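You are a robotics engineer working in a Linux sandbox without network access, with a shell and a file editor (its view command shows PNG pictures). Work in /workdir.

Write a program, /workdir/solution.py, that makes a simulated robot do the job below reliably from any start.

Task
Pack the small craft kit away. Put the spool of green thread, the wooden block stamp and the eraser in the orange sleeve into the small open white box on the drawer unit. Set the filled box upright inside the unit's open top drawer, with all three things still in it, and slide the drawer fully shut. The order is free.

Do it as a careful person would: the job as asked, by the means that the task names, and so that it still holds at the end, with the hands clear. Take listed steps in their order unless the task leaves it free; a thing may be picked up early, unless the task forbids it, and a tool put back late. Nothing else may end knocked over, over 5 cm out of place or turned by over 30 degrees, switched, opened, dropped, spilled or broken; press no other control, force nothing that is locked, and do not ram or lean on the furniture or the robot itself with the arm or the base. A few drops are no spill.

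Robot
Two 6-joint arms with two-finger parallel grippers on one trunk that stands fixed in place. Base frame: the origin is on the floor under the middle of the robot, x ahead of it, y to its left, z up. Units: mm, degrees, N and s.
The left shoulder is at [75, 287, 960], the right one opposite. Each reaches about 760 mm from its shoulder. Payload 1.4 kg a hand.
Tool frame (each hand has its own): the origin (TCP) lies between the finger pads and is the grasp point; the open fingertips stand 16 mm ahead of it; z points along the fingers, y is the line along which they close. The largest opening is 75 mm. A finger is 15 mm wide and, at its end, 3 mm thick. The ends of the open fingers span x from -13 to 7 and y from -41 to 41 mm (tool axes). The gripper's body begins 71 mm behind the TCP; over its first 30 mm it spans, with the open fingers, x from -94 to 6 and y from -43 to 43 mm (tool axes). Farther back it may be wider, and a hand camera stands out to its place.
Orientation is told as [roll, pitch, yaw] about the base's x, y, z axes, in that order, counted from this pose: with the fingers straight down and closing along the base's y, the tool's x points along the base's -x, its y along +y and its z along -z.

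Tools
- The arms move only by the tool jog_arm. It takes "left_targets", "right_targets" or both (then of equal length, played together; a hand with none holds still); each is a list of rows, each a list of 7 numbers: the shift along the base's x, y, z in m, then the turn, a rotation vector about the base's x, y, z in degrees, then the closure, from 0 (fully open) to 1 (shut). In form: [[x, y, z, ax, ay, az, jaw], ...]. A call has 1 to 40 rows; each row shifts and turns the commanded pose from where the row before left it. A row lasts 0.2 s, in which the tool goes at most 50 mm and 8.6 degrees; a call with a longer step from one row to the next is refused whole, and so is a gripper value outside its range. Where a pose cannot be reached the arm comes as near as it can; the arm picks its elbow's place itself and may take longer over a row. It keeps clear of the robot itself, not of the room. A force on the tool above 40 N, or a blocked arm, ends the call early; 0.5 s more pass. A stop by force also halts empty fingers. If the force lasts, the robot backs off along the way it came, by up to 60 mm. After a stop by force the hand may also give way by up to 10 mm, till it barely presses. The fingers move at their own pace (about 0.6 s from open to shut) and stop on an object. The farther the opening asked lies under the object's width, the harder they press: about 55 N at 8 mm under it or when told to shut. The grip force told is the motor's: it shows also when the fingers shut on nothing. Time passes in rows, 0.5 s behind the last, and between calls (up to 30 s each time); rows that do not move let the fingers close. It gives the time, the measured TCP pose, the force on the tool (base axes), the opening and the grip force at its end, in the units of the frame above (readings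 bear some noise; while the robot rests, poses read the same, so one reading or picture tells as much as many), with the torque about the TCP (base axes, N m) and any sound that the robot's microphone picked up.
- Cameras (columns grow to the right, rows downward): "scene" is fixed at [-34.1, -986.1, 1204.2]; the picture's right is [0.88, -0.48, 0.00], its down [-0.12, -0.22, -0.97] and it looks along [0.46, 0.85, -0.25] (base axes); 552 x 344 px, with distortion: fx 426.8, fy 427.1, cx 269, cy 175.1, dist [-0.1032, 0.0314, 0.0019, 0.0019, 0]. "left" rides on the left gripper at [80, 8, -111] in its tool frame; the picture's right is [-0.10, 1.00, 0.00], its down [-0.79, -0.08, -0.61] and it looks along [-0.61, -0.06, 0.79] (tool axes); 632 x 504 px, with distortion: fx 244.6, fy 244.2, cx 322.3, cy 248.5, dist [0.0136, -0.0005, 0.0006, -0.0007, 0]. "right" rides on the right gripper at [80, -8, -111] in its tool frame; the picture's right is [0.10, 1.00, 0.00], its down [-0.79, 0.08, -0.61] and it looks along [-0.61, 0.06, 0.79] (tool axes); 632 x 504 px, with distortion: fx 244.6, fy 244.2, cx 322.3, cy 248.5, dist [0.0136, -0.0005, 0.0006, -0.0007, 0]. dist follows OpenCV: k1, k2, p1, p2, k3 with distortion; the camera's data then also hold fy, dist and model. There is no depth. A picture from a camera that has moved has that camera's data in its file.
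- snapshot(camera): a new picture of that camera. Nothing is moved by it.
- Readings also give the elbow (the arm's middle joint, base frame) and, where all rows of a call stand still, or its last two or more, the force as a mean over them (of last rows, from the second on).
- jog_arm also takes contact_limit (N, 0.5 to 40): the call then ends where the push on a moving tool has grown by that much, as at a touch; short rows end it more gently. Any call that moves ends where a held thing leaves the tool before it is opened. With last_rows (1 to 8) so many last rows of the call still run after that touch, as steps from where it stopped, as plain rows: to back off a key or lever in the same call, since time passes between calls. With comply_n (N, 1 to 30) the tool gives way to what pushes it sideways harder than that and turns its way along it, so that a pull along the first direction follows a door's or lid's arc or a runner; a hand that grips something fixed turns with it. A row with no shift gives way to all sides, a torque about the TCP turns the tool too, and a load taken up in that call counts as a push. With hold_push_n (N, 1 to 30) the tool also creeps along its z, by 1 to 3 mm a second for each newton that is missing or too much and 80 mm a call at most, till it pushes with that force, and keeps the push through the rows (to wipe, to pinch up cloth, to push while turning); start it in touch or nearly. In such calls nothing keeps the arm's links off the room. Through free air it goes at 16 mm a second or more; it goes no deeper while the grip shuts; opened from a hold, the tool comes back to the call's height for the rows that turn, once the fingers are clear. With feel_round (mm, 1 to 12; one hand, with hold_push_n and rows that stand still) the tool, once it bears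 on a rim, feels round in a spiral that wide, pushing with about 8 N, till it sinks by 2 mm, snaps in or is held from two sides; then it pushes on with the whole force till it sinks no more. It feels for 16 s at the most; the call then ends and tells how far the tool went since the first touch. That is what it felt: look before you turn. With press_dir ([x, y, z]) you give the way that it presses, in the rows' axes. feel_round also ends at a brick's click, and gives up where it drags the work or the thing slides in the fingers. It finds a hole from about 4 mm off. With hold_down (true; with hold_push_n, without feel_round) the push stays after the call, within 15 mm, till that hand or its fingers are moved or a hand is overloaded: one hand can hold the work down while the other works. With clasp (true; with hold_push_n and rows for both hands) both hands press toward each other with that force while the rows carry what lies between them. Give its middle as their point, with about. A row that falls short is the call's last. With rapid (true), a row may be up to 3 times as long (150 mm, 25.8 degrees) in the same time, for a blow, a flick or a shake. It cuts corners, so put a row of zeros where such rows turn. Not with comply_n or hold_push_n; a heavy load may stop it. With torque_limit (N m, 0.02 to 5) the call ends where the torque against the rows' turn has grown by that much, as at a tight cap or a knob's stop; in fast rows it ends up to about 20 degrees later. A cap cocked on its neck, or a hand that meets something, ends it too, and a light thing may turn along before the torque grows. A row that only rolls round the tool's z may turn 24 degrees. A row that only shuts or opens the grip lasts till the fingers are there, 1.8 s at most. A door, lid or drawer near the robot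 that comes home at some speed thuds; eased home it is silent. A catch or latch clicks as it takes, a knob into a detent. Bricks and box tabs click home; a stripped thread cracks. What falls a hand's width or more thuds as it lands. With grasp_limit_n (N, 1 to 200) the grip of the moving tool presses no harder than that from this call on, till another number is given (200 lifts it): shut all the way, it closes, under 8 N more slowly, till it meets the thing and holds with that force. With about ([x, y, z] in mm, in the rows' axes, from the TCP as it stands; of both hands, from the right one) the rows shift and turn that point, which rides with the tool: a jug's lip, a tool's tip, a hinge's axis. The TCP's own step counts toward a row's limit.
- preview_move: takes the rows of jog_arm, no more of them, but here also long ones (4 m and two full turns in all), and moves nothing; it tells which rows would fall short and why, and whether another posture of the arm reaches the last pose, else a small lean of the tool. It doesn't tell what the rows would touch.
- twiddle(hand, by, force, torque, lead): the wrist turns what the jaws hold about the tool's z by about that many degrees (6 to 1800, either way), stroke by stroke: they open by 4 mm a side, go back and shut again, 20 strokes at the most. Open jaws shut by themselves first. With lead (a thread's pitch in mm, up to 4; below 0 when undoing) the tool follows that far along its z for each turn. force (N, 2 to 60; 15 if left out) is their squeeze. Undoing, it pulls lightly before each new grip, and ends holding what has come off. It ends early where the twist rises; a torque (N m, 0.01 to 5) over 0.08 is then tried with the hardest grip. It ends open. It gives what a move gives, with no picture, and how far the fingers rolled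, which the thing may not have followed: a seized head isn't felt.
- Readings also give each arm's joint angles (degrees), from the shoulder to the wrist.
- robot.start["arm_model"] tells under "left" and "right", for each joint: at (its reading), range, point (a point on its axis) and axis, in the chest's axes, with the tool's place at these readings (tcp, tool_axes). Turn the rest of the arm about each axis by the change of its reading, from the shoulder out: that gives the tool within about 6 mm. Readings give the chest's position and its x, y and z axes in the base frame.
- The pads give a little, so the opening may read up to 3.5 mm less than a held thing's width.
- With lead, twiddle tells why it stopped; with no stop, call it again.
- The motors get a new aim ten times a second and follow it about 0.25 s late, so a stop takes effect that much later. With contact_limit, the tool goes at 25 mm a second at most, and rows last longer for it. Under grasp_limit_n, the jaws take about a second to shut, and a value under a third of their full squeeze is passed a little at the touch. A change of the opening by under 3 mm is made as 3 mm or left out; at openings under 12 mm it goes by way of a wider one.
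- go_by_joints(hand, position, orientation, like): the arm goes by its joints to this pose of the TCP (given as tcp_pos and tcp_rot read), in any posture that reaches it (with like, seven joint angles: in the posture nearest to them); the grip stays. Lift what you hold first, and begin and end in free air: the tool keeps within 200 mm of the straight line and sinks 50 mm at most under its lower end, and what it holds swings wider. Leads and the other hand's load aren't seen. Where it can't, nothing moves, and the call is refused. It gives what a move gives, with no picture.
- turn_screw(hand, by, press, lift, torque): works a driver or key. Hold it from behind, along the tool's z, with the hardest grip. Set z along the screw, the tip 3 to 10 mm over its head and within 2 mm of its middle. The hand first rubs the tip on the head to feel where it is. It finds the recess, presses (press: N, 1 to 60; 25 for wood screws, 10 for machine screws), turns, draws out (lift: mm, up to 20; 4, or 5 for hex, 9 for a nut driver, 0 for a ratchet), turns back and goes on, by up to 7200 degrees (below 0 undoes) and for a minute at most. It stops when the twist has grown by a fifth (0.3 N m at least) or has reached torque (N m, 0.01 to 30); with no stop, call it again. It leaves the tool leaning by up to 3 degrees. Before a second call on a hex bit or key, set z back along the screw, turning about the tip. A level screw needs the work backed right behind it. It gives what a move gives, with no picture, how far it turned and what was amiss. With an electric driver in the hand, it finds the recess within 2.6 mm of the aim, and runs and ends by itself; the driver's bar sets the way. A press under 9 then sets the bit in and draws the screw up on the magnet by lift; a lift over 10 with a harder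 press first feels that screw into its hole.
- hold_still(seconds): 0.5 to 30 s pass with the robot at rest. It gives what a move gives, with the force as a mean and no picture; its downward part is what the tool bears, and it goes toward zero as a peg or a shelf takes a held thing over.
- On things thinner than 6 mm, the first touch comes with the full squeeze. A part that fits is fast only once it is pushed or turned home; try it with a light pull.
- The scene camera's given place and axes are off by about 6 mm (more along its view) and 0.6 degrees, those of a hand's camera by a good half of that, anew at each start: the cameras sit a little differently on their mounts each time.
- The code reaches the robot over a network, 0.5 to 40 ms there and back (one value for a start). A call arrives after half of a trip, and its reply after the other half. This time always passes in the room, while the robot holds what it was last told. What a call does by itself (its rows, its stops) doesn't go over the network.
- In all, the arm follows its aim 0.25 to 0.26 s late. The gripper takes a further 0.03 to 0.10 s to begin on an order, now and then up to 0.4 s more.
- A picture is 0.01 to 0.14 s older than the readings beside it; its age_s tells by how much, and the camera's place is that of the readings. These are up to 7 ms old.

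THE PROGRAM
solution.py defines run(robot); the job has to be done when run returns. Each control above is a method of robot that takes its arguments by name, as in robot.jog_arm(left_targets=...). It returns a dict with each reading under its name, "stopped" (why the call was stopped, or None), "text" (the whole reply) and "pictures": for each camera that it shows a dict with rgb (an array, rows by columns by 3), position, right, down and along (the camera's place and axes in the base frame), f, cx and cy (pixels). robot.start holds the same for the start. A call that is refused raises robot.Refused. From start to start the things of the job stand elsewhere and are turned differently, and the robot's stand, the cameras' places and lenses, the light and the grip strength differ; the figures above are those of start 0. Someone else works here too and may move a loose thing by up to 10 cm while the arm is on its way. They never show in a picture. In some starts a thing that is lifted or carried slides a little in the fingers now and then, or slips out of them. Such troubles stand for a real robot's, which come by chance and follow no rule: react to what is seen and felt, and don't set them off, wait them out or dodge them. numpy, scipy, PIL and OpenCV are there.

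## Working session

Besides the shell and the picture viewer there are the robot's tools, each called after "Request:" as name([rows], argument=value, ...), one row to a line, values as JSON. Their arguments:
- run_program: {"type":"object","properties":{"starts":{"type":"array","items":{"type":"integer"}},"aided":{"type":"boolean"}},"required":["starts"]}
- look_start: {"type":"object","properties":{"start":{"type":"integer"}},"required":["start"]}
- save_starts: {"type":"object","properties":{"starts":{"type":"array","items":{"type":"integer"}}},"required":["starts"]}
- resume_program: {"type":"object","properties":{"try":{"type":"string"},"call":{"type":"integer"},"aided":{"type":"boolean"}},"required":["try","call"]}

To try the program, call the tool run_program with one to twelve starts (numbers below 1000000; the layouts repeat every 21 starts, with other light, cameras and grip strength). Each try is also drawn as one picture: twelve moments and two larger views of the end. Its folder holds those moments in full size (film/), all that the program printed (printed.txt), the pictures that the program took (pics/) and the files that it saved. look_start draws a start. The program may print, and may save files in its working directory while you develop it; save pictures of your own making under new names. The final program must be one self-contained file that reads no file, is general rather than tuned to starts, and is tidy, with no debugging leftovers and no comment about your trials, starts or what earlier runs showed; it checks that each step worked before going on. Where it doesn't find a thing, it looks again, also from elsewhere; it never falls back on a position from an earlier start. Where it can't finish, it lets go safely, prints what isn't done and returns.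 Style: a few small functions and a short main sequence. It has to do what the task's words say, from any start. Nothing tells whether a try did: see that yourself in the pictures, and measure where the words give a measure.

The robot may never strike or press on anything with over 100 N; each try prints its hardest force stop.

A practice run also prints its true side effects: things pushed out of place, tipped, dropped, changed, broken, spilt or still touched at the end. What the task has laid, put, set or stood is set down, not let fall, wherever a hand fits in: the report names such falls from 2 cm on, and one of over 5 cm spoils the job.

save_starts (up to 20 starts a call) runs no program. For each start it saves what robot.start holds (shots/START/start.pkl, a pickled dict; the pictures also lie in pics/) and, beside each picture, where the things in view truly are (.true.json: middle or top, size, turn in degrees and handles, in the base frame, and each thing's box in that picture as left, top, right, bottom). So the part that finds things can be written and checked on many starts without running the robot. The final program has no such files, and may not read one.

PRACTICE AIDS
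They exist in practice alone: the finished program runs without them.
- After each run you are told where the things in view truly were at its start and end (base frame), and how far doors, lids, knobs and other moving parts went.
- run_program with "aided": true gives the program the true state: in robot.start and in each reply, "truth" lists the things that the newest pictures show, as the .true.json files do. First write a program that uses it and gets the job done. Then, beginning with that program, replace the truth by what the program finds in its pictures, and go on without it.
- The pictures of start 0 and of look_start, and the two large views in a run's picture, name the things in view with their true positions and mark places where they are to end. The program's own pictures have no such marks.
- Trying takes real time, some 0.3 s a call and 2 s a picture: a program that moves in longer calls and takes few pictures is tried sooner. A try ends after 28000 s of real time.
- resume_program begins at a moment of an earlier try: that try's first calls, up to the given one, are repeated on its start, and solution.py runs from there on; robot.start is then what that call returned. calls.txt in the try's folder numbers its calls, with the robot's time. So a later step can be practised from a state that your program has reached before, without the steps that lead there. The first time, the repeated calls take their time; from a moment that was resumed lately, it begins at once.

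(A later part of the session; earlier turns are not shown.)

```bash
cd /workdir && cat parts/p3_arm.py
```

```text
# ---------------------------------------------------------------- the arms

SAFE_HEIGHT = 62                     # all that travels stays this far above the unit's top
PINCH = np.array([-2, 0, 6])         # the middle of the pads, in the tool's frame
LENS = np.array([80, 0, -111])       # and about where the camera is
EMPTY = 1.2                          # fingers that shut farther than this hold nothing
SAG = 10                             # how far a soft arm may sink once it moves
WIDE_DOUBT = np.repeat([11, 3.3], 3)  # of a hand's pose by the readings alone
LONGEST = 510                        # from shoulder to wrist, just short of a straight arm
JOINT_MIDDLE, JOINT_RANGE = np.array([(0, 0, 0, 13.8, 0, 0), (150, 115, 150, 86, 70, 114)])
PLAY = np.array([.17, .7, .25, .33, .33, .22])       # how far friction keeps each joint behind its aim
FINGER = np.array([(16, -5, 5, 3), (0, -19, 7, 5.5), (-14, -36, 7, 8.5), (-30, -56, 7, 15),
                   (-41, -94, 7, 20), (-55, -94, 7, 24), (-72, -94, 7, 23)])   # z, front, rear, thickness
OUTLINE = [[(5, -41.2, 16.5), (7, -42.3, -4.1), (7, -52.2, -32.1), (7, -60.8, -52)],
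           [(5, 40.5, 16.2), (7, 44.9, -14.5), (7, 57.7, -44.8), (7, 60.4, -52.8), (7, 60.6, -69.7)],
           [(-2, -37.8, 16), (-19, -38.3, 0), (-56, -42.8, -30.3)],
           [(-2, 37.7, 16), (-19, 37.9, 0), (-52, 41.2, -27.4)],
           [(7, -16, -75.6), (7, 1, -75.6)], [(7, 7, -65.5), (7, 24, -65.5)],
           [(7, -59.9, -65.3), (7, -37.9, -80.1)],
           [(7, 59.5, -72.9), (7, 42.9, -85.3)]]       # of the open left hand, as its camera sees it


def hand(heading, tilt, place=(0, 0, 0), roll=0):
    """A tool pose whose fingers lean by tilt from straight down toward the heading."""
    lean = turned(np.multiply.outer(tilt, (0, -1, 0)))
    turn = (level(yaw=heading)[..., :3, :3] @ lean @ level(yaw=roll)[..., :3, :3]) * (-1, 1, -1)
    return rigid(turn, place)


def finger_points(gap, side):
    z, front, rear, thick = FINGER.T
    edges = [np.c_[x, side * (gap / 2 + t), z] for x in (front, rear) for t in (0 * thick, thick)]
    return np.concatenate([np.linspace(a, b, int(np.linalg.norm(b - a) / 10) + 1, endpoint=False)
                           for edge in edges for a, b in zip(edge, edge[1:])])


def hand_balls(gap, side):
    """Balls (x, y, z, radius) that cover the hand, its camera and the wrist."""
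    fingers = np.r_[finger_points(gap, 1), finger_points(gap, -1)]
    body = [(x, y, -76, 8) for x in (-90, -44, 3) for y in (-43, -15, 15, 43)]
    camera = [(x, 8 * side + y, z, 5) for x, z in [(72, -117), (88, -105), (84, -133), (100, -121)]
              for y in (-13, 0, 13)] + [(x, 0, -115, 12) for x in (10, 30, 50)]
    wrist = [(-44, 0, -110, 36), (-44, 0, -166, 55), (-44, 0, -240, 55)]
    return np.r_[np.c_[fingers, 0 * fingers[:, 0]], body, camera, wrist]


class Arm:
    """One arm. Its poses are true ones: the readings put right by what the last picture showed."""

    def __init__(self, robot, name, base):
        self.robot, self.name, self.base = robot, name, base
        self.side = 1 if name == "left" else -1
        self.shoulder = np.array([60., 300 * self.side, 960])
        self.foot = moved(base, self.shoulder[None])[0]
        self.error_turn, self.error_shift, self.sighted_at = np.eye(3), np.zeros(3), None
        self.jaw, self.mount, self.lead, self.trail = 0., None, np.zeros(6), []
        self.load, self.grip, self.taken_at, self.clicked = None, None, None, False
        self.take(robot.start)

    def take(self, reply):
        turn = Rotation.from_euler("xyz", reply[self.name + "_tcp_rot"], degrees=True).as_matrix()
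        self.reading = rigid(turn * (-1, 1, -1), reply[self.name + "_tcp_pos"])
        self.gap, self.force = reply[self.name + "_finger_gap"], np.array(reply[self.name + "_contact_force"])

    def wrist(self, reading):
        return reading[..., :3, 3] - reading[..., :3, :3] @ (44, 0, 166.3) - self.shoulder

    def error(self, reading):
        swing = level(yaw=bearing(self.wrist(reading)))[..., :3, :3]
        return swing @ self.error_turn @ np.swapaxes(swing, -1, -2)

    @property
    def pose(self):
        turn = self.error(self.reading) @ self.reading[:3, :3]
        return self.base @ rigid(turn, self.reading[:3, 3] + self.error_shift)

    def correct(self, pose):
        pose = inverse(self.base) @ pose
        swing = level(yaw=bearing(self.wrist(self.reading)))[:3, :3]
        self.error_turn = swing.T @ pose[:3, :3] @ self.reading[:3, :3].T @ swing
        self.error_shift, self.sighted_at = pose[:3, 3] - self.reading[:3, 3], self.reading

    def doubt(self):
        """How far the pose may be off, which grows with the way gone since the last picture."""
        if self.sighted_at is None:
            return WIDE_DOUBT
        step = step_between(self.sighted_at, self.reading)
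        way = min(np.linalg.norm(step[:3]) / 400 + np.linalg.norm(step[3:]) / 90, 1)
        return np.repeat([1.7 + 3.3 * way, .4 + way], 3)

    def reading_for(self, pose):
        pose = inverse(self.base) @ pose
        turn = np.swapaxes(self.error(pose), -1, -2) @ pose[..., :3, :3]
        return rigid(turn, pose[..., :3, 3] - self.error_shift)

    def joints(self, reading):
        """The six joint angles at these readings, and the distance from shoulder to wrist."""
        wrist = self.wrist(reading)
        local = level(yaw=-bearing(wrist))[..., :3, :3] @ reading[..., :3, :3]
        pitch = np.arctan2(local[..., 0, 2], local[..., 2, 2]) % (2 * np.pi)
        out = np.hypot(wrist[..., 0], wrist[..., 1]) - 20 - 74 * np.sin(pitch)
        up = wrist[..., 2] - 74 * np.cos(pitch)
        length = np.hypot(out, up)
        bend = np.arccos(np.clip((length ** 2 - 264 ** 2 - 252.2 ** 2) / (2 * 264 * 252.2), -1, 1))
        lift = np.arctan2(out, up) - np.arctan2(252.2 * np.sin(bend), 264 + 252.2 * np.cos(bend))
        roll = np.arctan2(local[..., 1, 0], local[..., 1, 1])
        angles = [lift, bend, pitch - lift - bend, -np.arcsin(local[..., 1, 2].clip(-1, 1)), roll]
        return np.stack([bearing(wrist), *np.degrees(angles)], -1), length

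    def reading_at(self, angles):
        pitches = np.cumsum(angles[1:4])
        turn = turned((0, 0, angles[0])) @ turned((0, pitches[2], 0)) @ turned((angles[4], 0, 0)) @ turned((0, 0, angles[5]))
        out, up = np.sin(np.radians([pitches, pitches + 90])) @ (264, 252.2, 74)
        return rigid(turn, self.shoulder + turned((0, 0, angles[0])) @ (20 + out, 0, up) + turn @ (44, 0, 166.3))

    def slack(self, pose):
        """How far within the arm's reach the poses are, roughly in mm."""
        angles, length = self.joints(self.reading_for(pose))
        return np.minimum(LONGEST - length, 3 * (JOINT_RANGE - abs(angles - JOINT_MIDDLE)).min(-1))

    def within_reach(self, pose):
        """The reading for a pose, drawn in toward the shoulder if it is too far out."""
        reading = self.reading_for(pose)
        for _ in range(3):
            out = self.wrist(reading) * (1, 1, 0)
            reading[:3, 3] -= out / np.linalg.norm(out) * max(self.joints(reading)[1] - LONGEST - 2, 0)
        return reading

    def balls(self, gap=None):
        balls = hand_balls(self.gap if gap is None else gap, self.side)
        return balls if self.load is None else np.r_[balls, thing_balls(self.load, self.grip)]

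    def load_set_down(self):
        """The pose that the load would take on a level floor, where it swivels between the pads."""
        return squared(self.pose @ self.grip, moved(self.pose, PINCH[None])[0])

    def raised(self, pose, balls=None):
        balls = self.balls() if balls is None else balls
        lowest = (pose[..., 2, :3] @ balls[:, :3].T - balls[:, 3]).min(-1) + pose[..., 2, 3]
        return level(z=np.maximum(SAFE_HEIGHT + SAG * (self.load is not None) - lowest, 0)) @ pose

    def jog(self, rows, **options):
        """Play rows of shifts and turns. Tells why it stopped, if it did."""
        self.trail += list(rows)
        for first in range(0, len(rows), 40):
            part = [[*map(float, row[:3] / 1000), *map(float, row[3:]), self.jaw] for row in rows[first:first + 40]]
            reply = self.robot.jog_arm(**{self.name + "_targets": part}, **options)
            self.take(reply)
            self.clicked |= "click" in reply["text"]
            if reply["stopped"]:
                return reply["stopped"]

    def follow(self, poses, pace=26, **options):
        """Move through poses, with each joint's aim led by its play in the way that it turns."""
        way = [self.reading]
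        for reading in map(self.within_reach, poses):
            step = step_between(way[-1], reading)
            count = int(max(np.linalg.norm(step[:3]) / pace, np.linalg.norm(step[3:]) * 5 / pace)) + 1
            way += list(nudged(way[-1], np.linspace(0, step, count + 1)[1:]))
        angles, aims = self.joints(np.array(way))[0], []
        for now, turn in zip(angles, np.diff(angles, axis=0, prepend=angles[:1])):
            self.lead = np.clip(self.lead + 10 * turn, -PLAY, PLAY)
            aims.append(self.reading_at(now + self.lead))
        return self.jog([step_between(a, b) for a, b in zip(aims, aims[1:])], **options)

    def go(self, poses, pace=26):
        stopped = self.follow(poses, pace if self.load is None else min(pace, 22))
        if stopped:
            raise Trouble(f"the {self.name} arm stopped: {stopped}")

    def settle(self, pose, close=2, tries=3):
        """The soft joints miss their aim, so ask again for what is missing."""
        for _ in range(tries):
            step = step_between(self.reading, self.within_reach(pose))
            if np.linalg.norm(step * (1, 1, .6, 1, 1, 1)) > close:
                self.go([pose], 12)

    def upright_way(self, pose):
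        rise = pose[2, 3] - self.pose[2, 3]
        return [level(z=-rise * k) @ pose for k in np.linspace(1, 0, int(abs(rise) / 20) + 2)[1:]]

    def lower(self, pose, spare=8):
        """Go straight down to a pose, or to a touch within spare of it; from an earlier touch, go back."""
        self.trail, lead = [], self.lead
        for most_by_friction in (np.inf, 20, 10):
            if 3 < self.pose[2, 3] - pose[2, 3] < most_by_friction:
                self.go(self.upright_way(pose), 15)
        if self.pose[2, 3] - pose[2, 3] > spare:
            self.jog(-np.array(self.trail[::-1]))
            self.lead = lead
            raise Trouble(f"something is in the {self.name} hand's way")

    def touch_down(self, pose, spare):
        """Lower a load, then take back what was asked for in vain, lest the hand spring as it lets go."""
        start = self.reading
        self.lower(pose, spare)
        strain = sum(self.trail) - step_between(start, self.reading)
        if strain[2] < -15:
            self.jog(np.tile(-strain / 4, (3, 1)))

    def rise(self):
        top = self.raised(self.pose)
        for _ in range(3):
            if top[2, 3] > self.pose[2, 3] + 12:
                self.go(self.upright_way(level(z=SAG) @ top), 20)

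    def travel(self, pose, close=4):
        """Go above a pose at a safe height. The hand swings round by way of pointing outward."""
        self.rise()
        ends, headings = [self.pose, self.raised(pose)], []
        for end in ends:
            outward = bearing(end[:3, 3] - self.foot)
            headings.append(wrapped(bearing(end[:3, 2] - end[:3, 0]) - outward))
            headings[-1] += wrapped(outward - bearing(self.base[:3, 0]))
        first, last = (rigid(level(yaw=-h)[:3, :3] @ e[:3, :3], e[:3, 3]) for e, h in zip(ends, headings))
        step, swing = step_between(first, last), headings[1] - headings[0]
        count = int(max(np.linalg.norm(step[:3]) / 20, (np.linalg.norm(step[3:]) + abs(swing)) / 4)) + 1
        way = [self.raised(nudged(nudged(first, step * k), (0, 0, 0, 0, 0, headings[0] + swing * k)))
               for k in np.linspace(0, 1, count + 1)[1:]]
        self.go([level(z=SAG) @ between for between in way[:-1]] + way[-1:])
        self.settle(ends[1], close, 2)

    def park(self):
        x, y, _ = self.reading[:3, 3]
        if x > 420 or y * self.side < 240:
            self.travel(self.base @ hand(0, 0, (290, 280 * self.side, 1016)), 30)

    def open(self, gap):
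        jaw = float(1 - min(gap, 75) / 75)
        if jaw != self.jaw:
            self.jaw = jaw
            self.jog(np.zeros((3, 6)))

    def rest(self):
        self.take(self.robot.hold_still(seconds=.5))

    def snapshot(self):
        """A picture taken at rest, with the hand masked out. The first one tells how the camera sits."""
        self.rest()
        picture = Picture(self.robot.snapshot(camera=self.name)["pictures"][self.name])
        if self.mount is None:
            self.mount = self.find_mount(picture)
        mask = np.zeros(picture.free.shape, np.uint8)
        palm = np.array(grid((-94, 7), (-47, 47), (-66, -95))).T
        fingers = [finger_points(self.gap, s) for s in (1, -1)]
        for part in [palm] + [f[keep] for f in fingers for keep in (f[:, 2] >= -14, f[:, 2] <= -14)]:
            picture.cover(mask, moved(inverse(self.mount), part))
        picture.free = cv2.dilate(mask, np.ones((7, 7))) == 0
        return picture

    def find_mount(self, picture):
        outline = Body("hand", Shape(2.5), np.eye(4))
        for line in OUTLINE:
            line = np.array(line) * (1, self.side, 1)
            for a, b in zip(line, line[1:]):
                outline.shape.line(a, b, (1, 0, 0))

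        def score(mounts, reach):
            return picture.edge_match(outline.shape.edges, inverse(mounts), np.eye(4), [], reach)[0].sum(1)

        doubt = np.array([4, 2.5, 4, .3, .3, .3])
        told = inverse(self.reading) @ picture.told
        tries = np.array([climb(score, told, doubt, (9, 7, 5, 4, 3, 2, 2, 1.5, 1.5)) for _ in range(3)])
        poses = [tries[score(tries, 1.2).argmax()], outline.pose]
        return refine(picture, np.eye(4), [outline], poses, poses, [doubt / 2, 0 * doubt])[0]


def thing_balls(thing, pose):
    x, y, z = thing.size / 2
    underside = np.array(grid(np.arange(12 - x, x - 8, 18), np.arange(12 - y, y - 8, 18), [-z])).T
    points = moved(pose, np.r_[thing.shape.edges[::3, :3], underside])
    return np.c_[points, 0 * points[:, 0]]
```

```bash
cd /workdir && cat parts/p4_kit.py; cat debug.py; cat lg.sh; ls runs | tail -30
```

```text
# ---------------------------------------------------------------- what is where

def pick_best(score, poses, doubt, reaches, count):
    """Climb from the best few poses that lie apart, and return the best result."""
    value = np.concatenate([score(poses[k:k + 3000], reaches[0]) for k in range(0, len(poses), 3000)])
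    found = []
    while len(found) < count and np.isfinite(value.max()):
        start = poses[value.argmax()]
        found.append(climb(score, start, doubt, reaches, 150))
        apart = np.linalg.norm(poses[:, :3, 3] - start[:3, 3], axis=1) / doubt[0]
        value[apart + np.linalg.norm(poses[:, :3, 0] - start[:3, 0], axis=1) * 57 / doubt[5] < 4] = -np.inf
    return found[score(np.array(found), reaches[-1]).argmax()]


class Kit:
    """The unit, its drawer, the four things and the arms, kept up to date by pictures."""

    def __init__(self, robot):
        self.robot = robot
        self.unit, self.drawer = Body("unit", make_unit(), np.eye(4)), Body("drawer", make_drawer())
        flat, on_side = (0, 0, 0), (90, 0, 0)
        self.box = Body("box", make_box(), None, BLUISH, [flat])
        self.stamp = Body("stamp", make_stamp(), None, WOOD, [flat, on_side, (180, 0, 0)])
        self.eraser = Body("eraser", make_eraser(), None, ORANGE, [flat, on_side])
        self.spool = Body("spool", make_spool(), None, GREEN, [flat, on_side])
        self.items = [self.stamp, self.eraser, self.spool]
        self.things = [self.box] + self.items
        self.arms, self.room, self.busy, self.tried = [], [], None, []

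    def find_unit(self, data):
        """Search the room ahead of the robot for the unit and its open drawer in the scene picture."""
        picture = Picture(data)
        unit, drawer = self.unit.shape, self.drawer.shape

        def score(poses, reach, stride=1):
            total = 0
            for shape, at in (unit, poses), (drawer, poses @ self.drawer.pose):
                match, seen, _ = picture.edge_match(shape.edges[::stride], at, picture.told, [], reach)
                total = total + (match - .15 * seen).sum(1)
            return total

        self.drawer.pose = level(-240)
        x, y, yaw = grid(np.arange(330, 720, 14), np.arange(-500, 550, 14), np.arange(-60, 61, 5))
        poses = level(x, y, TOP_HEIGHT, yaw)
        rough = np.concatenate([score(poses[k:k + 3000], 3.5, 6) for k in range(0, len(poses), 3000)])
        pose = pick_best(score, poses[np.argsort(-rough)[:400]], (12, 12, 8, .4, .4, 3), (4, 3, 3, 2, 2, 1.5, 1.2, 1), 5)
        base = inverse(level(*pose[:2, 3], TOP_HEIGHT, bearing(pose[:3, 0])))
        self.arms = [Arm(self.robot, name, base) for name in ("left", "right")]
        self.room = [Body("robot", Shape(1, [(-200, -430, 0), (164, 430, 922)]), base),
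                     Body("desk and wall", Shape(1, [(-300, -900, -780), (600, -215, -15)],
                                                 [(-300, -900, -780), (600, -275, 120)],
                                                 [(-400, 400, -780), (600, 900, 900)]), np.eye(4))]
        eye = inverse(pose) @ picture.told
        self.drawer.pose = level(-self.find_opening(picture, eye, np.arange(150, 340, 2)))
        self.read_things(picture, eye, self.things)

    def find_opening(self, picture, eye, openings):
        poses = level(-openings)
        match, seen, _ = picture.edge_match(self.drawer.shape.edges, poses, eye, screens_of(self.drawer, [self.unit]), 1.5)
        across = self.drawer.shape.edges[:, 3] == 0
        value = (match - .3 * seen)[:, across].sum(1) + 8 * (abs(openings + self.drawer.pose[0, 3]) < 10)
        return openings[value.argmax()]

    def placed(self, *without):
        return [b for b in [self.unit, self.drawer] + self.things if b.pose is not None and b not in without]

    def near_arm(self, body):
        place = np.zeros(2) if body.pose is None else body.pose[:2, 3]
        return min(self.arms, key=lambda arm: np.hypot(*(arm.foot[:2] - place)))

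    def loose(self):
        return [item for item in self.items if item.pose is not None and item.inside is None]

    def missing(self):
        return [thing.name for thing in self.things if thing.pose is None]

    def stowed(self):
        return self.box.bottom() < DRAWER_FLOOR + 10

    def with_contents(self, thing):
        return [thing] + (self.packed() if thing is self.box else [])

    def packed(self):
        return [item for item in self.items if item.inside is not None]

    def shift(self, thing, pose):
        """Believe a thing to be at a new pose, or None for unknown; what is in the box goes with it."""
        thing.pose, thing.inside = pose, None
        if thing is not self.box and pose is not None and self.box.pose is not None:
            inside = inverse(self.box.pose) @ pose
            if (abs(inside[:3, 3]) < (60, 45, 22)).all():
                inside[2, 3] = max(inside[2, 3], BOX_FLOOR - BOX_RIM / 2 + thing.height(inside) / 2)
                thing.inside = inside
        for item in self.packed():
            item.pose = None if self.box.pose is None else self.box.pose @ item.inside

    def quality(self, picture, eye, thing, pose, screens):
        """How well edges and colours agree with a pose (0 to 1), and what share of it is in view."""
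        match, seen, facing = picture.edge_match(thing.shape.edges, pose[None], eye, screens, 1.5)
        colour, shown, _ = picture.colour_match(thing.shape.spots, pose[None], eye, screens)
        edges, kinds = match.sum() / (seen.sum() + 3), thing.shape.spots[:, 6]
        parts = [colour[0, shown[0] & (kinds == kind)] for kind in (GREEN, ORANGE, WOOD)]
        colour = min([(part.sum() + 1) / (len(part) + 2) for part in parts if len(part) > 2], default=edges - .1)
        return edges, colour, seen.sum() / max(facing.sum(), 1)

    def search(self, picture, eye, thing, score):
        """Try the thing wherever its colour shows on the top, in the drawer or in the box."""
        floors = [(level(210), 205, 190), (self.drawer.pose @ level(200, 0, DRAWER_FLOOR), 172, 152)]
        if thing is not self.box and self.box.pose is not None:
            floors = [(self.box.pose @ level(z=z - 19.5), 56, 41) for z in (0, 12, 27)] + floors * (thing.inside is None)
        rays, poses = picture.rays(thing.colour) @ eye[:3, :3].T, []
        for floor, length, width in floors:
            for rest in thing.rests:
                span = (floor[2, 3] + rest[2, 3] - eye[2, 3]) / rays[:, 2]
                points = moved(inverse(floor), (eye[:3, 3] + rays * span[:, None])[span > 0])
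                points = points[(abs(points[:, :2]) < (length, width)).all(1)]
                if len(points) >= 3 and eye[2, 3] > floor[2, 3] + 2 * rest[2, 3] + 15:
                    count = min(40 * len(points), 1500 if rest is thing.rests[0] else 600)
                    x, y = (points[RNG.integers(len(points), size=count), :2] + RNG.normal(0, 4, (count, 2))).T
                    poses.append(floor @ level(x, y, 0, RNG.uniform(0, 360, count)) @ rest)
        if poses:
            spread = thing.size.max() / 9
            pose = pick_best(score, np.concatenate(poses), (spread, spread, 0, 0, 0, 15), (4, 3, 2, 2, 1.5, 1.5), 3)
            for floor, length, width in floors:
                if (abs((inverse(floor) @ pose)[:3, 3]) < (length, width, 30)).all():
                    return self.fit(thing, score, pose)

    def fit(self, thing, score, pose):
        """The best pose near this one. The eraser's sleeve looks the same end for end, so both are tried."""
        starts = [pose] + [pose @ level(-23, yaw=180)] * (thing is self.eraser and thing.inside is None)
        poses = np.array([climb(score, start, (4, 4, 0, 0, 0, 4), (4, 3, 2, 1.5, 1.5), 120) for start in starts])
        return poses[(score(poses, 1.5) - 4 * np.arange(len(poses))).argmax()]

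    def read_thing(self, picture, eye, thing):
        """Check a thing where it is believed to be; unless it clearly is there, look for it."""
        screens = screens_of(thing, self.placed(*self.with_contents(thing)))
        pose, (edges, colour, share), thing.seen = thing.pose, (0, 0, 1), 0

        def score(poses, reach):
            usual = poses[:, 2, 2] > .9
            return picture.score(thing.shape, poses, eye, screens, reach) * np.where(usual, 1, .85)

        if pose is not None:
            _, first_colour, first_share = self.quality(picture, eye, thing, pose, screens)
            if first_share < .25 or (thing.inside is not None and eye[2, 3] < self.box.bottom() + BOX_RIM + 25):
                return
            pose = self.fit(thing, score, pose)
            edges, colour, share = thing.report = self.quality(picture, eye, thing, pose, screens)
            thing.seen = share * (min(edges, colour) > .42 and edges + colour > 1.05 and share > .25)
        if (min(edges, colour) < .6 or thing.doubt == ROUGH) and (share > .5 or not thing.seen):
            other = self.search(picture, eye, thing, score)
            if other is not None and (pose is None or np.diff(score(np.array([pose, other]), 1.5))[0] > 4):
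                new_edges, new_colour, new_share = thing.report = self.quality(picture, eye, thing, other, screens)
                if min(new_edges, new_colour) > .52 and new_share > (.65 if thing is self.box else .45):
                    pose, thing.seen, thing.doubt = other, new_share, ROUGH
        if thing.seen:
            if thing is not self.eraser and thing.pose is not None and pose[:3, 0] @ thing.pose[:3, 0] < 0:
                pose = nudged(pose, (0, 0, 0, 0, 0, 180))
            self.shift(thing, pose)
        elif thing.pose is not None and first_share > .5 and max(first_colour, colour) < .3:
            if eye[2, 3] > thing.bottom() + thing.height() and (thing.inside is None or edges < .45):
                self.shift(thing, None)

    def read_things(self, picture, eye, things):
        x, y = grid(np.arange(10, 420, 15), np.arange(-175, 176, 15))
        white = np.r_[np.c_[x, y, 0 * x], moved(self.drawer.pose, np.c_[x / 2 + 30, y * .8, 0 * x + DRAWER_FLOOR])]
        for blocks, pose in screens_of(self.room[0], self.placed()):
            white = white[~hidden(moved(inverse(pose), white)[None], (inverse(pose) @ eye)[None, :3, 3], blocks)[0]]
        picture.balance(moved(inverse(eye), white))
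        for thing in things:
            self.read_thing(picture, eye, thing)

    def locate_hand(self, picture, arm, bodies):
        """The tool's pose at which the edges of the resting bodies fall on those of the picture."""
        tool, edges = arm.pose, []
        for body in bodies:
            seen = picture.view(body.shape.edges, body.pose[None], tool @ arm.mount, screens_of(body, bodies))[3]
            part = body.shape.edges[seen[0]][::1 if body.colour is None else 2]
            ways = (part[:, 3:12].reshape(-1, 3) @ body.pose[:3, :3].T).reshape(-1, 9)
            edges.append(np.c_[moved(body.pose, part[:, :3]), ways, part[:, 12]])

        def score(tools, reach, chance=.3):
            match, seen, _ = picture.edge_match(np.concatenate(edges), inverse(tools @ arm.mount), np.eye(4), [], reach)
            return (match - chance * seen).sum(1)

        doubt = arm.doubt()
        tries = [climb(score, tool, doubt, (6, 5, 4, 3, 2, 2, 1.5, 1.5), 300) for _ in range(2)]
        if arm.sighted_at is None or score(np.array(tries), 1.5, .5).max() < 0:
            wide = [climb(score, tool, WIDE_DOUBT, (12, 10, 8, 6, 5, 4, 3, 3, 2, 2, 1.5, 1.5), 300) for _ in range(4)]
            if score(np.array(wide), 1.5).max() > score(np.array(tries), 1.5).max() + 10:
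                tries, doubt = wide, WIDE_DOUBT
        return tries[score(np.array(tries), 1.5).argmax()], doubt

    def read_grip(self, picture, arm):
        """Find how the load lies in the fingers, and mask it out."""
        thing = arm.load
        screens = screens_of(thing, []) + [(body.shape.blocks, inverse(arm.pose) @ body.pose)
                                           for body in self.placed(*self.with_contents(thing))]
        from_pads = level(*-PINCH) @ arm.grip

        def score(pads, reach):
            return picture.score(thing.shape, pads @ from_pads, arm.mount, screens, reach)

        swivels = rigid(turned(np.outer((0, 20, -20, 40, -40), (0, 1, 0))), PINCH)
        held = climb(score, swivels[0], (1.3, 1.3, 1.3, 1.5, 1, 1.5), (4, 3, 2, 2, 1.5, 1.2), 200)
        slid = [climb(score, start, (4, 2, 4, 2.5, 7, 2.5), (6, 5, 4, 3, 2, 2, 1.5, 1.5, 1.2), 200) for start in swivels]
        scores = score(np.array([held] + slid), 1.5)
        grip = (slid[scores[1:].argmax()] if scores.max() > 1.3 * scores[0] + 8 else held) @ from_pads
        edges, colour, share = thing.report = self.quality(picture, arm.mount, thing, grip, screens)
        thing.seen = min(edges, colour) > .4 and share > .2
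        if thing.seen:
            arm.grip = grip
        mask = np.zeros(picture.free.shape, np.uint8)
        picture.cover(mask, moved(inverse(arm.mount) @ arm.grip, thing.shape.edges[:, :3]))
        picture.free &= cv2.dilate(mask, np.ones((5, 5))) == 0

    def look(self, arm):
        """Take a picture with this hand, and put its pose and all that is in view right."""
        picture, carried = arm.snapshot(), []
        if arm.load is not None:
            carried = self.with_contents(arm.load)
            picture.balance(np.zeros((0, 3)))
            self.read_grip(picture, arm)
        priors = {body: body.pose for body in self.placed(*carried)}
        insides = {item: item.inside for item in self.packed()}
        tool, doubt = self.locate_hand(picture, arm, [b for b in priors if b.colour is None or b.doubt < ROUGH])
        if carried:
            self.shift(arm.load, tool @ arm.grip)
        resting = [thing for thing in self.things if thing not in carried]
        self.read_things(picture, tool @ arm.mount, resting)
        priors.update({item: self.box.pose @ insides[item] for item in self.packed() if item in insides and self.box.seen})
        seen = [thing for thing in resting if thing.seen]
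        bodies = [self.unit, self.drawer] + seen
        tool, _, self.drawer.pose, *poses = refine(
            picture, arm.mount, bodies, [tool] + [body.pose for body in bodies],
            [arm.pose, self.unit.pose, self.drawer.pose] + [priors[t] if t.doubt < ROUGH and t in priors else t.pose for t in seen],
            [doubt, np.zeros(6), np.eye(6)[0]] + [t.doubt * np.array([1, 1, 0, 0, 0, 1]) for t in seen])
        arm.correct(tool)
        for thing, pose in zip(seen, poses):
            self.shift(thing, pose)
            if (thing.seen > .6 and thing in priors) or thing.doubt < ROUGH:
                thing.doubt = 2.5
        if carried:
            self.shift(arm.load, arm.pose @ arm.grip)
        return picture

# ---- dev logging
import time as _time, pickle as _pickle, traceback as _tb
np.set_printoptions(precision=1, suppress=True, linewidth=200)
_N = {'spool': 'thread spool', 'box': 'storage box', 'stamp': 'wood block stamp', 'eraser': 'eraser'}
_D = dict(n=0, truth={}, U=None, t=0, t0=_time.time(), looks=[])
_logf = open('log.txt', 'w')
def _log(*a):
    print(f'[{_D["t"]:5.0f}|{_time.time()-_D["t0"]:4.0f}]', *a, file=_logf, flush=True)
def _tl(T): return f'({T[0,3]:.0f},{T[1,3]:.0f},{T[2,3]:.0f} t{np.degrees(np.arccos(np.clip(-T[2,2],-1,1))):.0f} h{bearing(T[:3,2]-T[:3,0]):.0f})'
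def _note(r):
    _D['t'] = r.get('time_s', _D['t'])
    if r.get('truth'):
        tr = r['truth']; tr = tr['things'] if isinstance(tr, dict) and 'things' in tr else tr
        _D['truth'] = {t['name']: t for t in tr} if isinstance(tr, list) else tr
        t = _D['truth'].get('top craft drawer unit drawer inside')
        if _D['U'] is None and t: _D['U'] = level(t['top'][0], t['top'][1], 780, t['yaw'] + 90) @ level(40)
class _Rob:
    def __init__(s, r): s.r = r; s.start = r.start; s.Refused = r.Refused; s.n = 0; _note(r.start)
    def __getattr__(s, k):
        def f(**kw):
            r = getattr(s.r, k)(**kw); _note(r); s.n += 1
            if k == 'jog_arm':
                a = 'left' if 'left_targets' in kw else 'right'; rows = np.array(kw[a + '_targets'])
                _log(f'  #{s.n} jog {a[0]} n{len(rows)} d{rows[:,:3].sum(0)*1000} r{np.linalg.norm(rows[:,3:6].sum(0)):.0f} -> {np.array(r[a+"_tcp_pos"])} F{np.array(r[a+"_contact_force"])} gap {r[a+"_finger_gap"]}', r['stopped'] or '', *[l for l in r['text'].split('\n') if 'sound' in l.lower() or 'heard' in l.lower()])
            return r
        return f
def _draw(pic, eye, bodies, k=1):
    im = np.ascontiguousarray(pic.data['rgb'][..., ::-1]).copy()
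    for b in bodies:
        if b.pose is None: continue
        free = pic.free; pic.free = np.ones_like(free)
        P, _, _, seen, _ = pic.view(b.shape.edges, b.pose[None], eye, screens_of(b, [o for o in bodies if o.pose is not None])); pic.free = free
        for x, y in zip(*pic.pixels(P[seen])): cv2.circle(im, (int(round(x)), int(round(y))), 1, (0, 0, 255) if b.seen or b.colour is None else (255, 0, 0), -1)
    return im
def _state(kit):
    return dict(extra={b.name: (b.doubt, b.inside) for b in kit.things}, bodies={b.name: (None if b.pose is None else b.pose.copy()) for b in [kit.unit, kit.drawer] + kit.things}, base=kit.arms[0].base,
                arms={a.name: {k: (v.name if isinstance(v, Body) else v) for k, v in a.__dict__.items() if k != 'robot'} for a in kit.arms})
def _beliefs(kit):
    out = []
    for b in kit.things:
        s = b.name[:3] + ('+' if b.seen else '-')
        if hasattr(b, 'report'): s += '[%.0f %.0f %.0f]' % tuple(np.array(b.report) * 10); del b.report
        if b.pose is not None:
            s += '(%.0f,%.0f,%.0f y%.0f%s)' % (*b.pose[:3, 3], bearing(b.pose[:3, 0]) % 180, '' if b.pose[2, 2] > .99 else ' L%.0f' % np.degrees(np.arccos(np.clip(b.pose[2, 2], -1, 1))))
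            t = _D['truth'].get(_N[b.name])
            if t and _D['U'] is not None and 'centre' in t:
                T = inverse(_D['U']) @ level(*t['centre'], t.get('yaw', 0))
                s += 'e(%.0f,%.0f,%.0f y%.0f)' % (*(b.pose - T)[:3, 3], 0 if b is kit.spool else (bearing(b.pose[:3, 0]) - bearing(T[:3, 0]) + 90) % 180 - 90)
        out.append(s)
    return ' '.join(out) + ' dr%.0f' % kit.drawer.pose[0, 3]
_look = Kit.look
def _look2(kit, arm):
    before, st = arm.pose, _state(kit)
    pic = _look(kit, arm); _D['n'] += 1
    _log(f'LOOK {_D["n"]} {arm.name[0]} {_tl(arm.pose)} corr{step_between(before, arm.pose)}', _beliefs(kit))
    im = _draw(pic, arm.pose @ arm.mount, [kit.unit, kit.drawer] + kit.things)[::-1, ::-1].copy()
    cv2.putText(im, str(_D['n']), (5, 25), 0, .9, (0, 255, 255), 2); cv2.imwrite(f'look{_D["n"]:02d}.jpg', im)
    _pickle.dump(dict(data=pic.data, state=st, arm=arm.name, truth=_D['truth'], U=_D['U'], after=_state(kit)), open(f'look{_D["n"]:02d}.pkl', 'wb'))
    return pic
Kit.look = _look2
_carry = carry
def carry(kit, thing, move, where):
    g = move.grasp
    _log(f'CARRY {thing.name} {where.__name__} {g.arm.name} from {_tl(g.tool)} w{g.width:.0f} gap{g.gap:.0f} g{g.value:.0f} to {_tl(move.tool)} v{move.value:.0f} c{move.clear:.0f}')
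    return _carry(kit, thing, move, where)
_drag = drag
def drag(kit, thing):
    _log(f'DRAG {thing.name}'); return _drag(kit, thing)
def print(*a, _p=print, **k):
    if 'file' not in k: _log('PRINT', *a)
    _p(*a, **k)
_lower = Arm.lower
def _lower2(arm, pose, *a, **k):
    try: return _lower(arm, pose, *a, **k)
    finally: _log(f' lower to {_tl(pose)} left {step_between(arm.pose, pose)}')
Arm.lower = _lower2
_run = run
def run(robot):
    try: _run(_Rob(robot))
    except Exception:
        _log(_tb.format_exc()); raise
    finally: _log('END')
#!/bin/bash
grep -v ' jog ' /workdir/runs/$(printf %03d $1)_start$2/log.txt | sed -e 's/corr\[\([^]]*\)\]/c[\1]/; s/  */ /g' | cut -c1-${3:-260}
015_start146
016_start141
017_start141
018_start141
019_start147
019_start148
019_start150
019_start151
019_start154
019_start155
019_start156
019_start158
019_start159
019_start161
019_start163
019_start164
020_start163
021_start163
022_start163
023_start163
024_start168
024_start170
024_start173
024_start174
024_start176
024_start177
024_start178
024_start181
024_start183
024_start186
```

```bash
cd /workdir && cat parts/p5_plan.py
```

```text
# ---------------------------------------------------------------- planning

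TIPS = np.array([(5, 0, 16), (-5, 0, 16), (7, 0, 13)])
ROOMY = 9                            # more clearance than this gains nothing
PUSH_START = 12                      # how far before the drawer's front a push begins
PRESS, DRAG = 12, 65                 # how far below a thing's top the fingers aim to drag it, and for how far
Grasp = namedtuple("Grasp", "value arm tool grip width gap")
Move = namedtuple("Move", "value clear grasp tool place")


def clearance(poses, balls, bodies, floor=-np.inf, sunk=ROOMY):
    """How far balls carried at these poses stay from the bodies. The floor counts as sunk."""
    out = np.full(len(poses), 50.)
    for body in bodies:
        local = np.float32(inverse(body.pose) @ poses)
        points = local[:, :3, :3] @ np.float32(balls[:, :3].T) + local[:, :3, 3:]
        for low, high in body.shape.blocks:
            if body.pose[2, 2] > .99 and body.pose[2, 3] + high[2] < floor + 2:
                low, high = low - (0, 0, sunk), high - (0, 0, sunk)
            away = abs(points - np.float32((low + high) / 2)[:, None]) - np.float32((high - low) / 2)[:, None]
            out = np.minimum(out, (away.max(1) - np.float32(balls[:, 3])).min(1))
    return out


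def solid(thing):
    return Body(thing.name, Shape(1, [-thing.size / 2, thing.size / 2]), thing.pose)


def padded(arm, gap):
    """The hand's balls, with more margin round the parts that are far from the fingertips."""
    balls = hand_balls(gap, arm.side)
    balls[:, 3] += 6 * (balls[:, 3] > 0)
    return balls


def reach_value(arm, poses, stretch=0):
    """Minus infinity where the arm cannot go to a pose and above it; else more for an easier pose."""
    slack = arm.slack(poses) + stretch
    keep = slack > 0
    slack[keep] = np.minimum(slack[keep], arm.slack(arm.raised(poses[keep], hand_balls(30, arm.side)[::3])) + 16 + stretch)
    return np.where(slack > 0, .2 * np.minimum(slack, 15), -np.inf)


def holds(kit, thing):
    """Ways to pinch a thing: the middle of its upper edge, the closing direction, width and length."""
    top = thing.pose[:3, 3] + (0, 0, thing.height() / 2)
    axes = np.argsort(abs(thing.pose[2, :3]))[:2]
    if thing is kit.spool and 2 not in axes:
        return [(top, angle, 28, 0) for angle in range(0, 180, 12)]
    ways = [(thing.pose[:3, k], thing.size[k], thing.size[other]) for k, other in zip(axes, axes[::-1])]
    if thing is kit.box:
        return [(top + s * way * (width / 2 - 1.5), bearing(way), 3, length) for way, width, length in ways for s in (1, -1)]
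    return [(top, bearing(way), width, length) for way, width, length in ways]


def grasp_clearance(kit, arm, thing, tools, gap, ignore=()):
    balls = padded(arm, gap)
    clear = clearance(tools, balls, kit.placed(thing, *ignore) + kit.room, thing.bottom())
    if thing is kit.box:
        return np.minimum(clear, clearance(tools, balls, [thing]))
    return clear if kit.box in ignore else np.minimum(clear, clearance(tools, balls[balls[:, 3] > 0], [solid(kit.box)]))


def grasps(kit, arm, thing, ignore=()):
    """A varied choice of good grasps. Fingers that close askew turn the thing square to them."""
    found = {}
    for top, closing, width, length in holds(kit, thing):
        span = max(length / 2 - 15, 0)
        skews = (0, 14, -14, 28, -28)[:1 if not length or width > 45 else 3 if thing is kit.box else 5]
        heading, tilt, offset, depth, skew = grid(closing + np.array([90, -90]), np.arange(-20, 66, 5),
                                                  np.linspace(-span, span, 2 * int(span / 12 + .5) + 1), (15, 10), skews)
        pinch = top + level(yaw=heading)[:, :3, 0] * offset[:, None] - np.outer(depth, UP)
        tools = hand(heading + skew, tilt)
        tools[:, :3, 3] = pinch - tools[:, :3, :3] @ PINCH
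        tools[:, 2, 3] += np.maximum(thing.bottom() + .5 - moved(tools, TIPS)[..., 2].min(1), 0)
        value = reach_value(arm, tools) - .07 * abs(offset) - .03 * abs(tilt - 25) + .3 * depth \
            - .16 * abs(skew) - .25 * max(width - 40, 0)
        for tried in kit.tried:
            value -= 4 * np.exp(-(np.linalg.norm((tools - tried)[:, :3] * (2, 2, 2, .04), axis=(1, 2))) ** 2)
        keep = np.flatnonzero(np.isfinite(value))
        keep = keep[np.argsort(-value[keep])[:500]]
        for play in (28, 16):
            gaps = np.minimum(width + play + .8 * abs(skew), 75)
            for gap in np.unique(gaps[keep]):
                part = keep[gaps[keep] == gap]
                for k, clear in zip(part, grasp_clearance(kit, arm, thing, tools[part], gap, ignore)):
                    key = (round((heading[k] + skew[k]) % 360 / 24), tilt[k] // 10, np.sign(offset[k]), *np.round(top))
                    worth = value[k] + min(clear, ROOMY) + .06 * play - 18
                    if clear > 3 and (key not in found or worth > found[key].value):
                        square = turn_about(pinch[k], (0, 0, skew[k])) @ thing.pose
                        found[key] = Grasp(worth, arm, tools[k], inverse(tools[k]) @ square, width, gap)
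    return sorted(found.values(), key=lambda grasp: -grasp.value)[:24]


def resting(thing):
    """The thing's present way of resting, as a pose over the origin with its length along x."""
    pose = squared(thing.pose, np.zeros(3))
    length = max(pose[:3, :3].T * thing.size[:, None], key=lambda way: np.hypot(*way[:2]))
    return level(z=thing.height(pose) / 2, yaw=-bearing(length)) @ rigid(pose[:3, :3], (0, 0, 0))


def spots(kit, thing, frame, xs, ys, turns, margin):
    """Poses of a thing on a grid of a level frame that keep a margin from all else, and how much more."""
    x, y, yaw = grid(xs, ys, turns)
    poses = frame @ level(x, y, 0, yaw) @ resting(thing)
    clear = clearance(poses, thing_balls(thing, np.eye(4)), kit.placed(*kit.with_contents(thing)), frame[2, 3], 100)
    return poses[clear > margin], clear[clear > margin] - margin


def in_box(kit, thing):
    """Places in the box, with their merits: on its floor, or else squarely on top of a flat item."""
    floor = kit.box.pose @ level(z=BOX_FLOOR - BOX_RIM / 2)
    poses, clear = spots(kit, thing, floor, np.arange(-42, 43, 6), np.arange(-24, 25, 6), np.arange(0, 360, 15), 4)
    places = [(poses, np.minimum(clear - 4, 0) + .03 * abs((inverse(floor) @ poses)[:, 0, 3]))]
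    for below in kit.packed():
        top = below.bottom() + below.height()
        if below not in (thing, kit.spool) and top + 2 * resting(thing)[2, 3] < kit.box.bottom() + BOX_RIM + 1:
            on = level(*below.pose[:2, 3], top, bearing(below.pose[:3, 0]))
            poses, clear = spots(kit, thing, on, (-4, 0, 4), (0,), np.arange(0, 360, 10), 4)
            places.append((poses, np.minimum(clear - 4, 0) - 1 - 3 * abs((inverse(on) @ poses)[:, 1, 0])))
    return [np.concatenate(part) for part in zip(*places)]


def in_drawer(kit, thing):
    xs, ys = np.arange(80, -kit.drawer.pose[0, 3] - 50, 12), np.arange(-90, 91, 15)
    poses, clear = spots(kit, thing, kit.drawer.pose @ level(z=DRAWER_FLOOR), xs, ys, np.arange(0, 360, 15), 12)
    return poses, .4 * np.minimum(clear - 20, 0)


def nearer(kit, thing):
    """Free places on the top, the better the nearer to the arms and the less in the way of other grasps."""
    edge = max(thing.size.max() / 2 + 8, 40)
    poses, clear = spots(kit, thing, np.eye(4), np.arange(edge, 230, 20), np.linspace(edge - 192, 192 - edge, 15),
                         np.arange(0, 360, 30), 12)
    arms = [kit.near_arm(t) for t in ([kit.box] if thing is not kit.box else kit.loose() or [thing])]
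    ways = np.array([poses[:, :2, 3] - arm.foot[:2] for arm in arms])
    askew = abs(np.sin(np.radians(bearing(ways) - bearing(poses[:, :2, 0])))).mean(0) * (thing is not kit.spool)
    merit = .2 * np.minimum(clear - 25, 0) - .08 * np.maximum(np.linalg.norm(ways, axis=2).max(0) - 520, 0) - 4 * askew
    for item in kit.loose() if thing is kit.box else ():
        choice = [g for arm in kit.arms for g in grasps(kit, arm, item, [thing])[:12]]
        if choice:
            merit += np.max([np.where(room_beside(thing, poses, g.tool, padded(g.arm, g.gap)) > 8, g.value, -25)
                             for g in choice], 0)
    return poses, merit


def room_beside(thing, poses, tool, balls):
    """The clearance between balls at a tool's pose and a thing, at each of its poses."""
    low = balls[:, :3] @ tool[2, :3] + tool[2, 3] - balls[:, 3] < 65
    return clearance(thing.pose @ inverse(poses) @ tool, balls[low], [solid(thing)])


def placings(kit, thing, grasp, poses, merit, most=200, stretch=0):
    """The moves that set a thing down at these places, or as far into the box as the hand fits."""
    tools = poses @ inverse(grasp.grip)
    merit = merit + reach_value(grasp.arm, tools, stretch) + grasp.value - ROOMY - 3
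    keep = np.argsort(-merit - RNG.uniform(0, 6, len(merit)))[:min(most, np.isfinite(merit).sum())]
    floors, moves = np.round(poses[keep, 2, 3] - thing.height(poses[keep]) / 2), []
    others, balls = kit.placed(*kit.with_contents(thing)) + kit.room, padded(grasp.arm, grasp.width + 6)
    for floor in np.unique(floors):
        part = keep[floors == floor]
        for short in (0, 6, 12, 24, 36):
            lifted = level(z=short) @ tools[part]
            clears = clearance(lifted, balls, others, floor)
            moves += [Move(merit[k] + min(clear, ROOMY) - .5 * short - 15 * (short > 15), clear, grasp, tool, poses[k])
                      for k, tool, clear in zip(part, lifted, clears) if clear > 2]
            if floor != round(kit.box.bottom() + BOX_FLOOR) or clears.max() > ROOMY:
                break
    return moves


def all_moves(kit, thing, where):
    """The ways to take a thing to one of the places, the best first and one for each place."""
    choice, best = [g for arm in kit.arms for g in grasps(kit, arm, thing)], {}
    places = where(kit, thing) if choice else None
    for move in (m for grasp in choice for m in placings(kit, thing, grasp, *places)):
        key = (*np.round(move.place[:3, 3]), round(bearing(move.tool[:3, 1]) / 20))
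        if key not in best or move.value > best[key].value:
            best[key] = move
    return sorted(best.values(), key=lambda move: -move.value)


def next_packing(kit, moves):
    """Of all items' moves into the box, the one that also leaves the best moves for the others."""
    best, best_value = (None, None), -np.inf
    for item in [item for item in moves if moves[item]]:
        firsts = moves[item][:400]
        poses, value = np.array([m.place for m in firsts]), np.array([m.value for m in firsts])
        for other in [other for other in moves if other is not item]:
            stacked = -3 if (item, other) == (kit.stamp, kit.eraser) else -6 if other is kit.eraser and kit.stamp not in kit.packed() else -25
            after = np.full(len(poses), min(stacked + moves[other][0].grasp.value, -1) if moves[other] else -25.)
            for later in moves[other][:60] + moves[other][60::max(len(moves[other]) // 90, 1)]:
                balls = np.r_[padded(later.grasp.arm, later.grasp.width + 6), thing_balls(other, later.grasp.grip)]
                clear = room_beside(item, poses, later.tool, balls)
                after = np.maximum(after, np.where(clear > 3, later.value + np.minimum(clear - min(later.clear, ROOMY), 0), -25))
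            value += after
        if value.max() > best_value:
            best, best_value = (item, firsts[value.argmax()]), value.max()
    return *best, best_value


def best_view(kit, arms, point, distance, steep):
    """An arm and a pose from which its camera sees a point well."""
    turn, tilt, far = grid(np.arange(-45, 46, 15), np.arange(-5, 56, 5), distance * np.array([.85, 1, 1.15]))
    sights = LENS + np.outer(far, (-.2, 0, .98))
    patches = np.tile(point + 20 * np.r_[np.eye(3), -np.eye(3)[:2]], (len(far), 1, 1))
    views = []
    for arm in arms:
        poses = hand(bearing(point - arm.foot) + turn, tilt)
        poses[:, :3, 3] = point - (poses[:, :3, :3] @ sights[..., None])[..., 0]
        poses = arm.raised(poses)
        value = reach_value(arm, poses) - .15 * abs(tilt - steep) - .05 * abs(turn) - .02 * abs(far - distance)
        for body in kit.placed(*kit.items):
            frame = inverse(body.pose)
            value -= 3 * hidden(moved(frame, patches), moved(frame @ poses, LENS[None])[:, 0], body.shape.blocks).sum(1)
        value[clearance(poses, padded(arm, 75), kit.placed() + kit.room) < 10] = -np.inf
        views.append((value.max() + 3 * (arm is kit.busy), arm, poses[value.argmax()]))
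    value, arm, pose = max(views, key=lambda view: view[0])
    return (arm, pose) if np.isfinite(value) else None


def touching(points, heading, tilt, roll):
    """Poses that bring the middle of the shut fingertips to these points."""
    poses = hand(heading, tilt, roll=roll)
    poses[:, :3, 3] = points - poses[:, :3, :3] @ (0, 0, 16)
    return poses


def best_drag(kit, thing):
    """An arm, a pose of its shut fingertips in the box or as far over an item as can be, and the way to pull."""
    arm = kit.near_arm(thing)
    outward = level(yaw=bearing(thing.pose[:3, 3] - arm.foot))[:3, 0]
    turn, tilt, roll, offset = grid(np.arange(-15, 16, 5), np.arange(40, 89, 3), (0, 45, -45, 90, -90), np.arange(-44, 45, 3))
    points = thing.pose[:3, 3] + np.outer(offset, outward) + (0, 0, thing.height() / 2 - PRESS * (thing is kit.box))
    poses = touching(points, bearing(outward) + turn, tilt, roll)
    poses[:, 2, 3] += points[:, 2] - moved(poses, np.r_[finger_points(0, 1), finger_points(0, -1)])[..., 2].min(1)
    far_edge = 14 if thing is kit.spool else (thing.size / 2 / (abs(outward @ thing.pose[:3, :3]) + 1e-6)).min()
    value = reach_value(arm, poses) - .4 * abs(offset - (far_edge + 10) * (thing is not kit.box)) - .05 * (abs(turn) + tilt)
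    keep, balls = np.flatnonzero(np.isfinite(value) & (offset > 8 - far_edge)), padded(arm, 0)
    clear = np.min([clearance(level(*-way * outward) @ poses[keep], balls, kit.placed(thing) + kit.room, 0, 5)
                    for way in np.linspace(0, DRAG, 4)], 0)
    if thing is kit.box:
        clear = np.minimum(clear, clearance(poses[keep], balls, [thing]))
    keep, value = keep[clear > 2], (value[keep] + .3 * np.minimum(clear, ROOMY))[clear > 2]
    return (arm, poses[keep[value.argmax()]], -DRAG * outward) if len(keep) else None


def best_push(kit):
    """An arm, a pose of its shut fingers at the drawer's front, and how far it can push from there."""
    front, best, best_value = kit.drawer.pose[0, 3], None, -np.inf
    heading, tilt, roll, y = grid(np.arange(-90, 91, 10), np.arange(-20, 66, 7), (0, 45, -45, 90, -90), np.arange(-120, 121, 30))
    poses = touching(np.c_[0 * y + front, y, 0 * y - 45], heading, tilt, roll)
    fingers = moved(poses, np.r_[finger_points(0, 1), finger_points(0, -1)])
    sloping = np.where(fingers[..., 2] < -18, fingers[..., 0], -np.inf).max(1) - front
    poses[:, 0, 3] -= sloping
    for arm in kit.arms:
        balls, start = hand_balls(0, arm.side), level(-PUSH_START) @ poses
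        value = reach_value(arm, start) - .01 * (abs(y) + abs(roll) + np.hypot(*arm.foot[:2])) + 4 * poses[:, 0, 2] - .3 * sloping
        keep = np.flatnonzero(np.isfinite(value) & (sloping < 20))
        room = clearance(start[keep], balls, [kit.unit, kit.drawer] + kit.room)
        value[keep] += np.minimum(room, 12) + .3 * np.minimum(clearance(start[keep], balls, kit.room), 25)
        keep = keep[room > 3]
        keep = keep[clearance(poses[keep], balls[balls[:, 2] < -35], [kit.drawer]) > 4]
        for way in np.linspace(0, -front, 5)[1:]:
            ends = level(way) @ poses[keep]
            clear = clearance(ends, balls[balls[:, 2] < -10], [kit.unit] + kit.room)
            good = (clear > 4) & (arm.slack(level(25) @ ends) > 0)
            keep, worth = keep[good], (.03 * way + 12 * (way == -front) + value[keep] + .5 * np.minimum(clear, 12))[good]
            if len(keep) and worth.max() > best_value:
                best, best_value = (arm, poses[keep[worth.argmax()]], way), worth.max()
    return best
```

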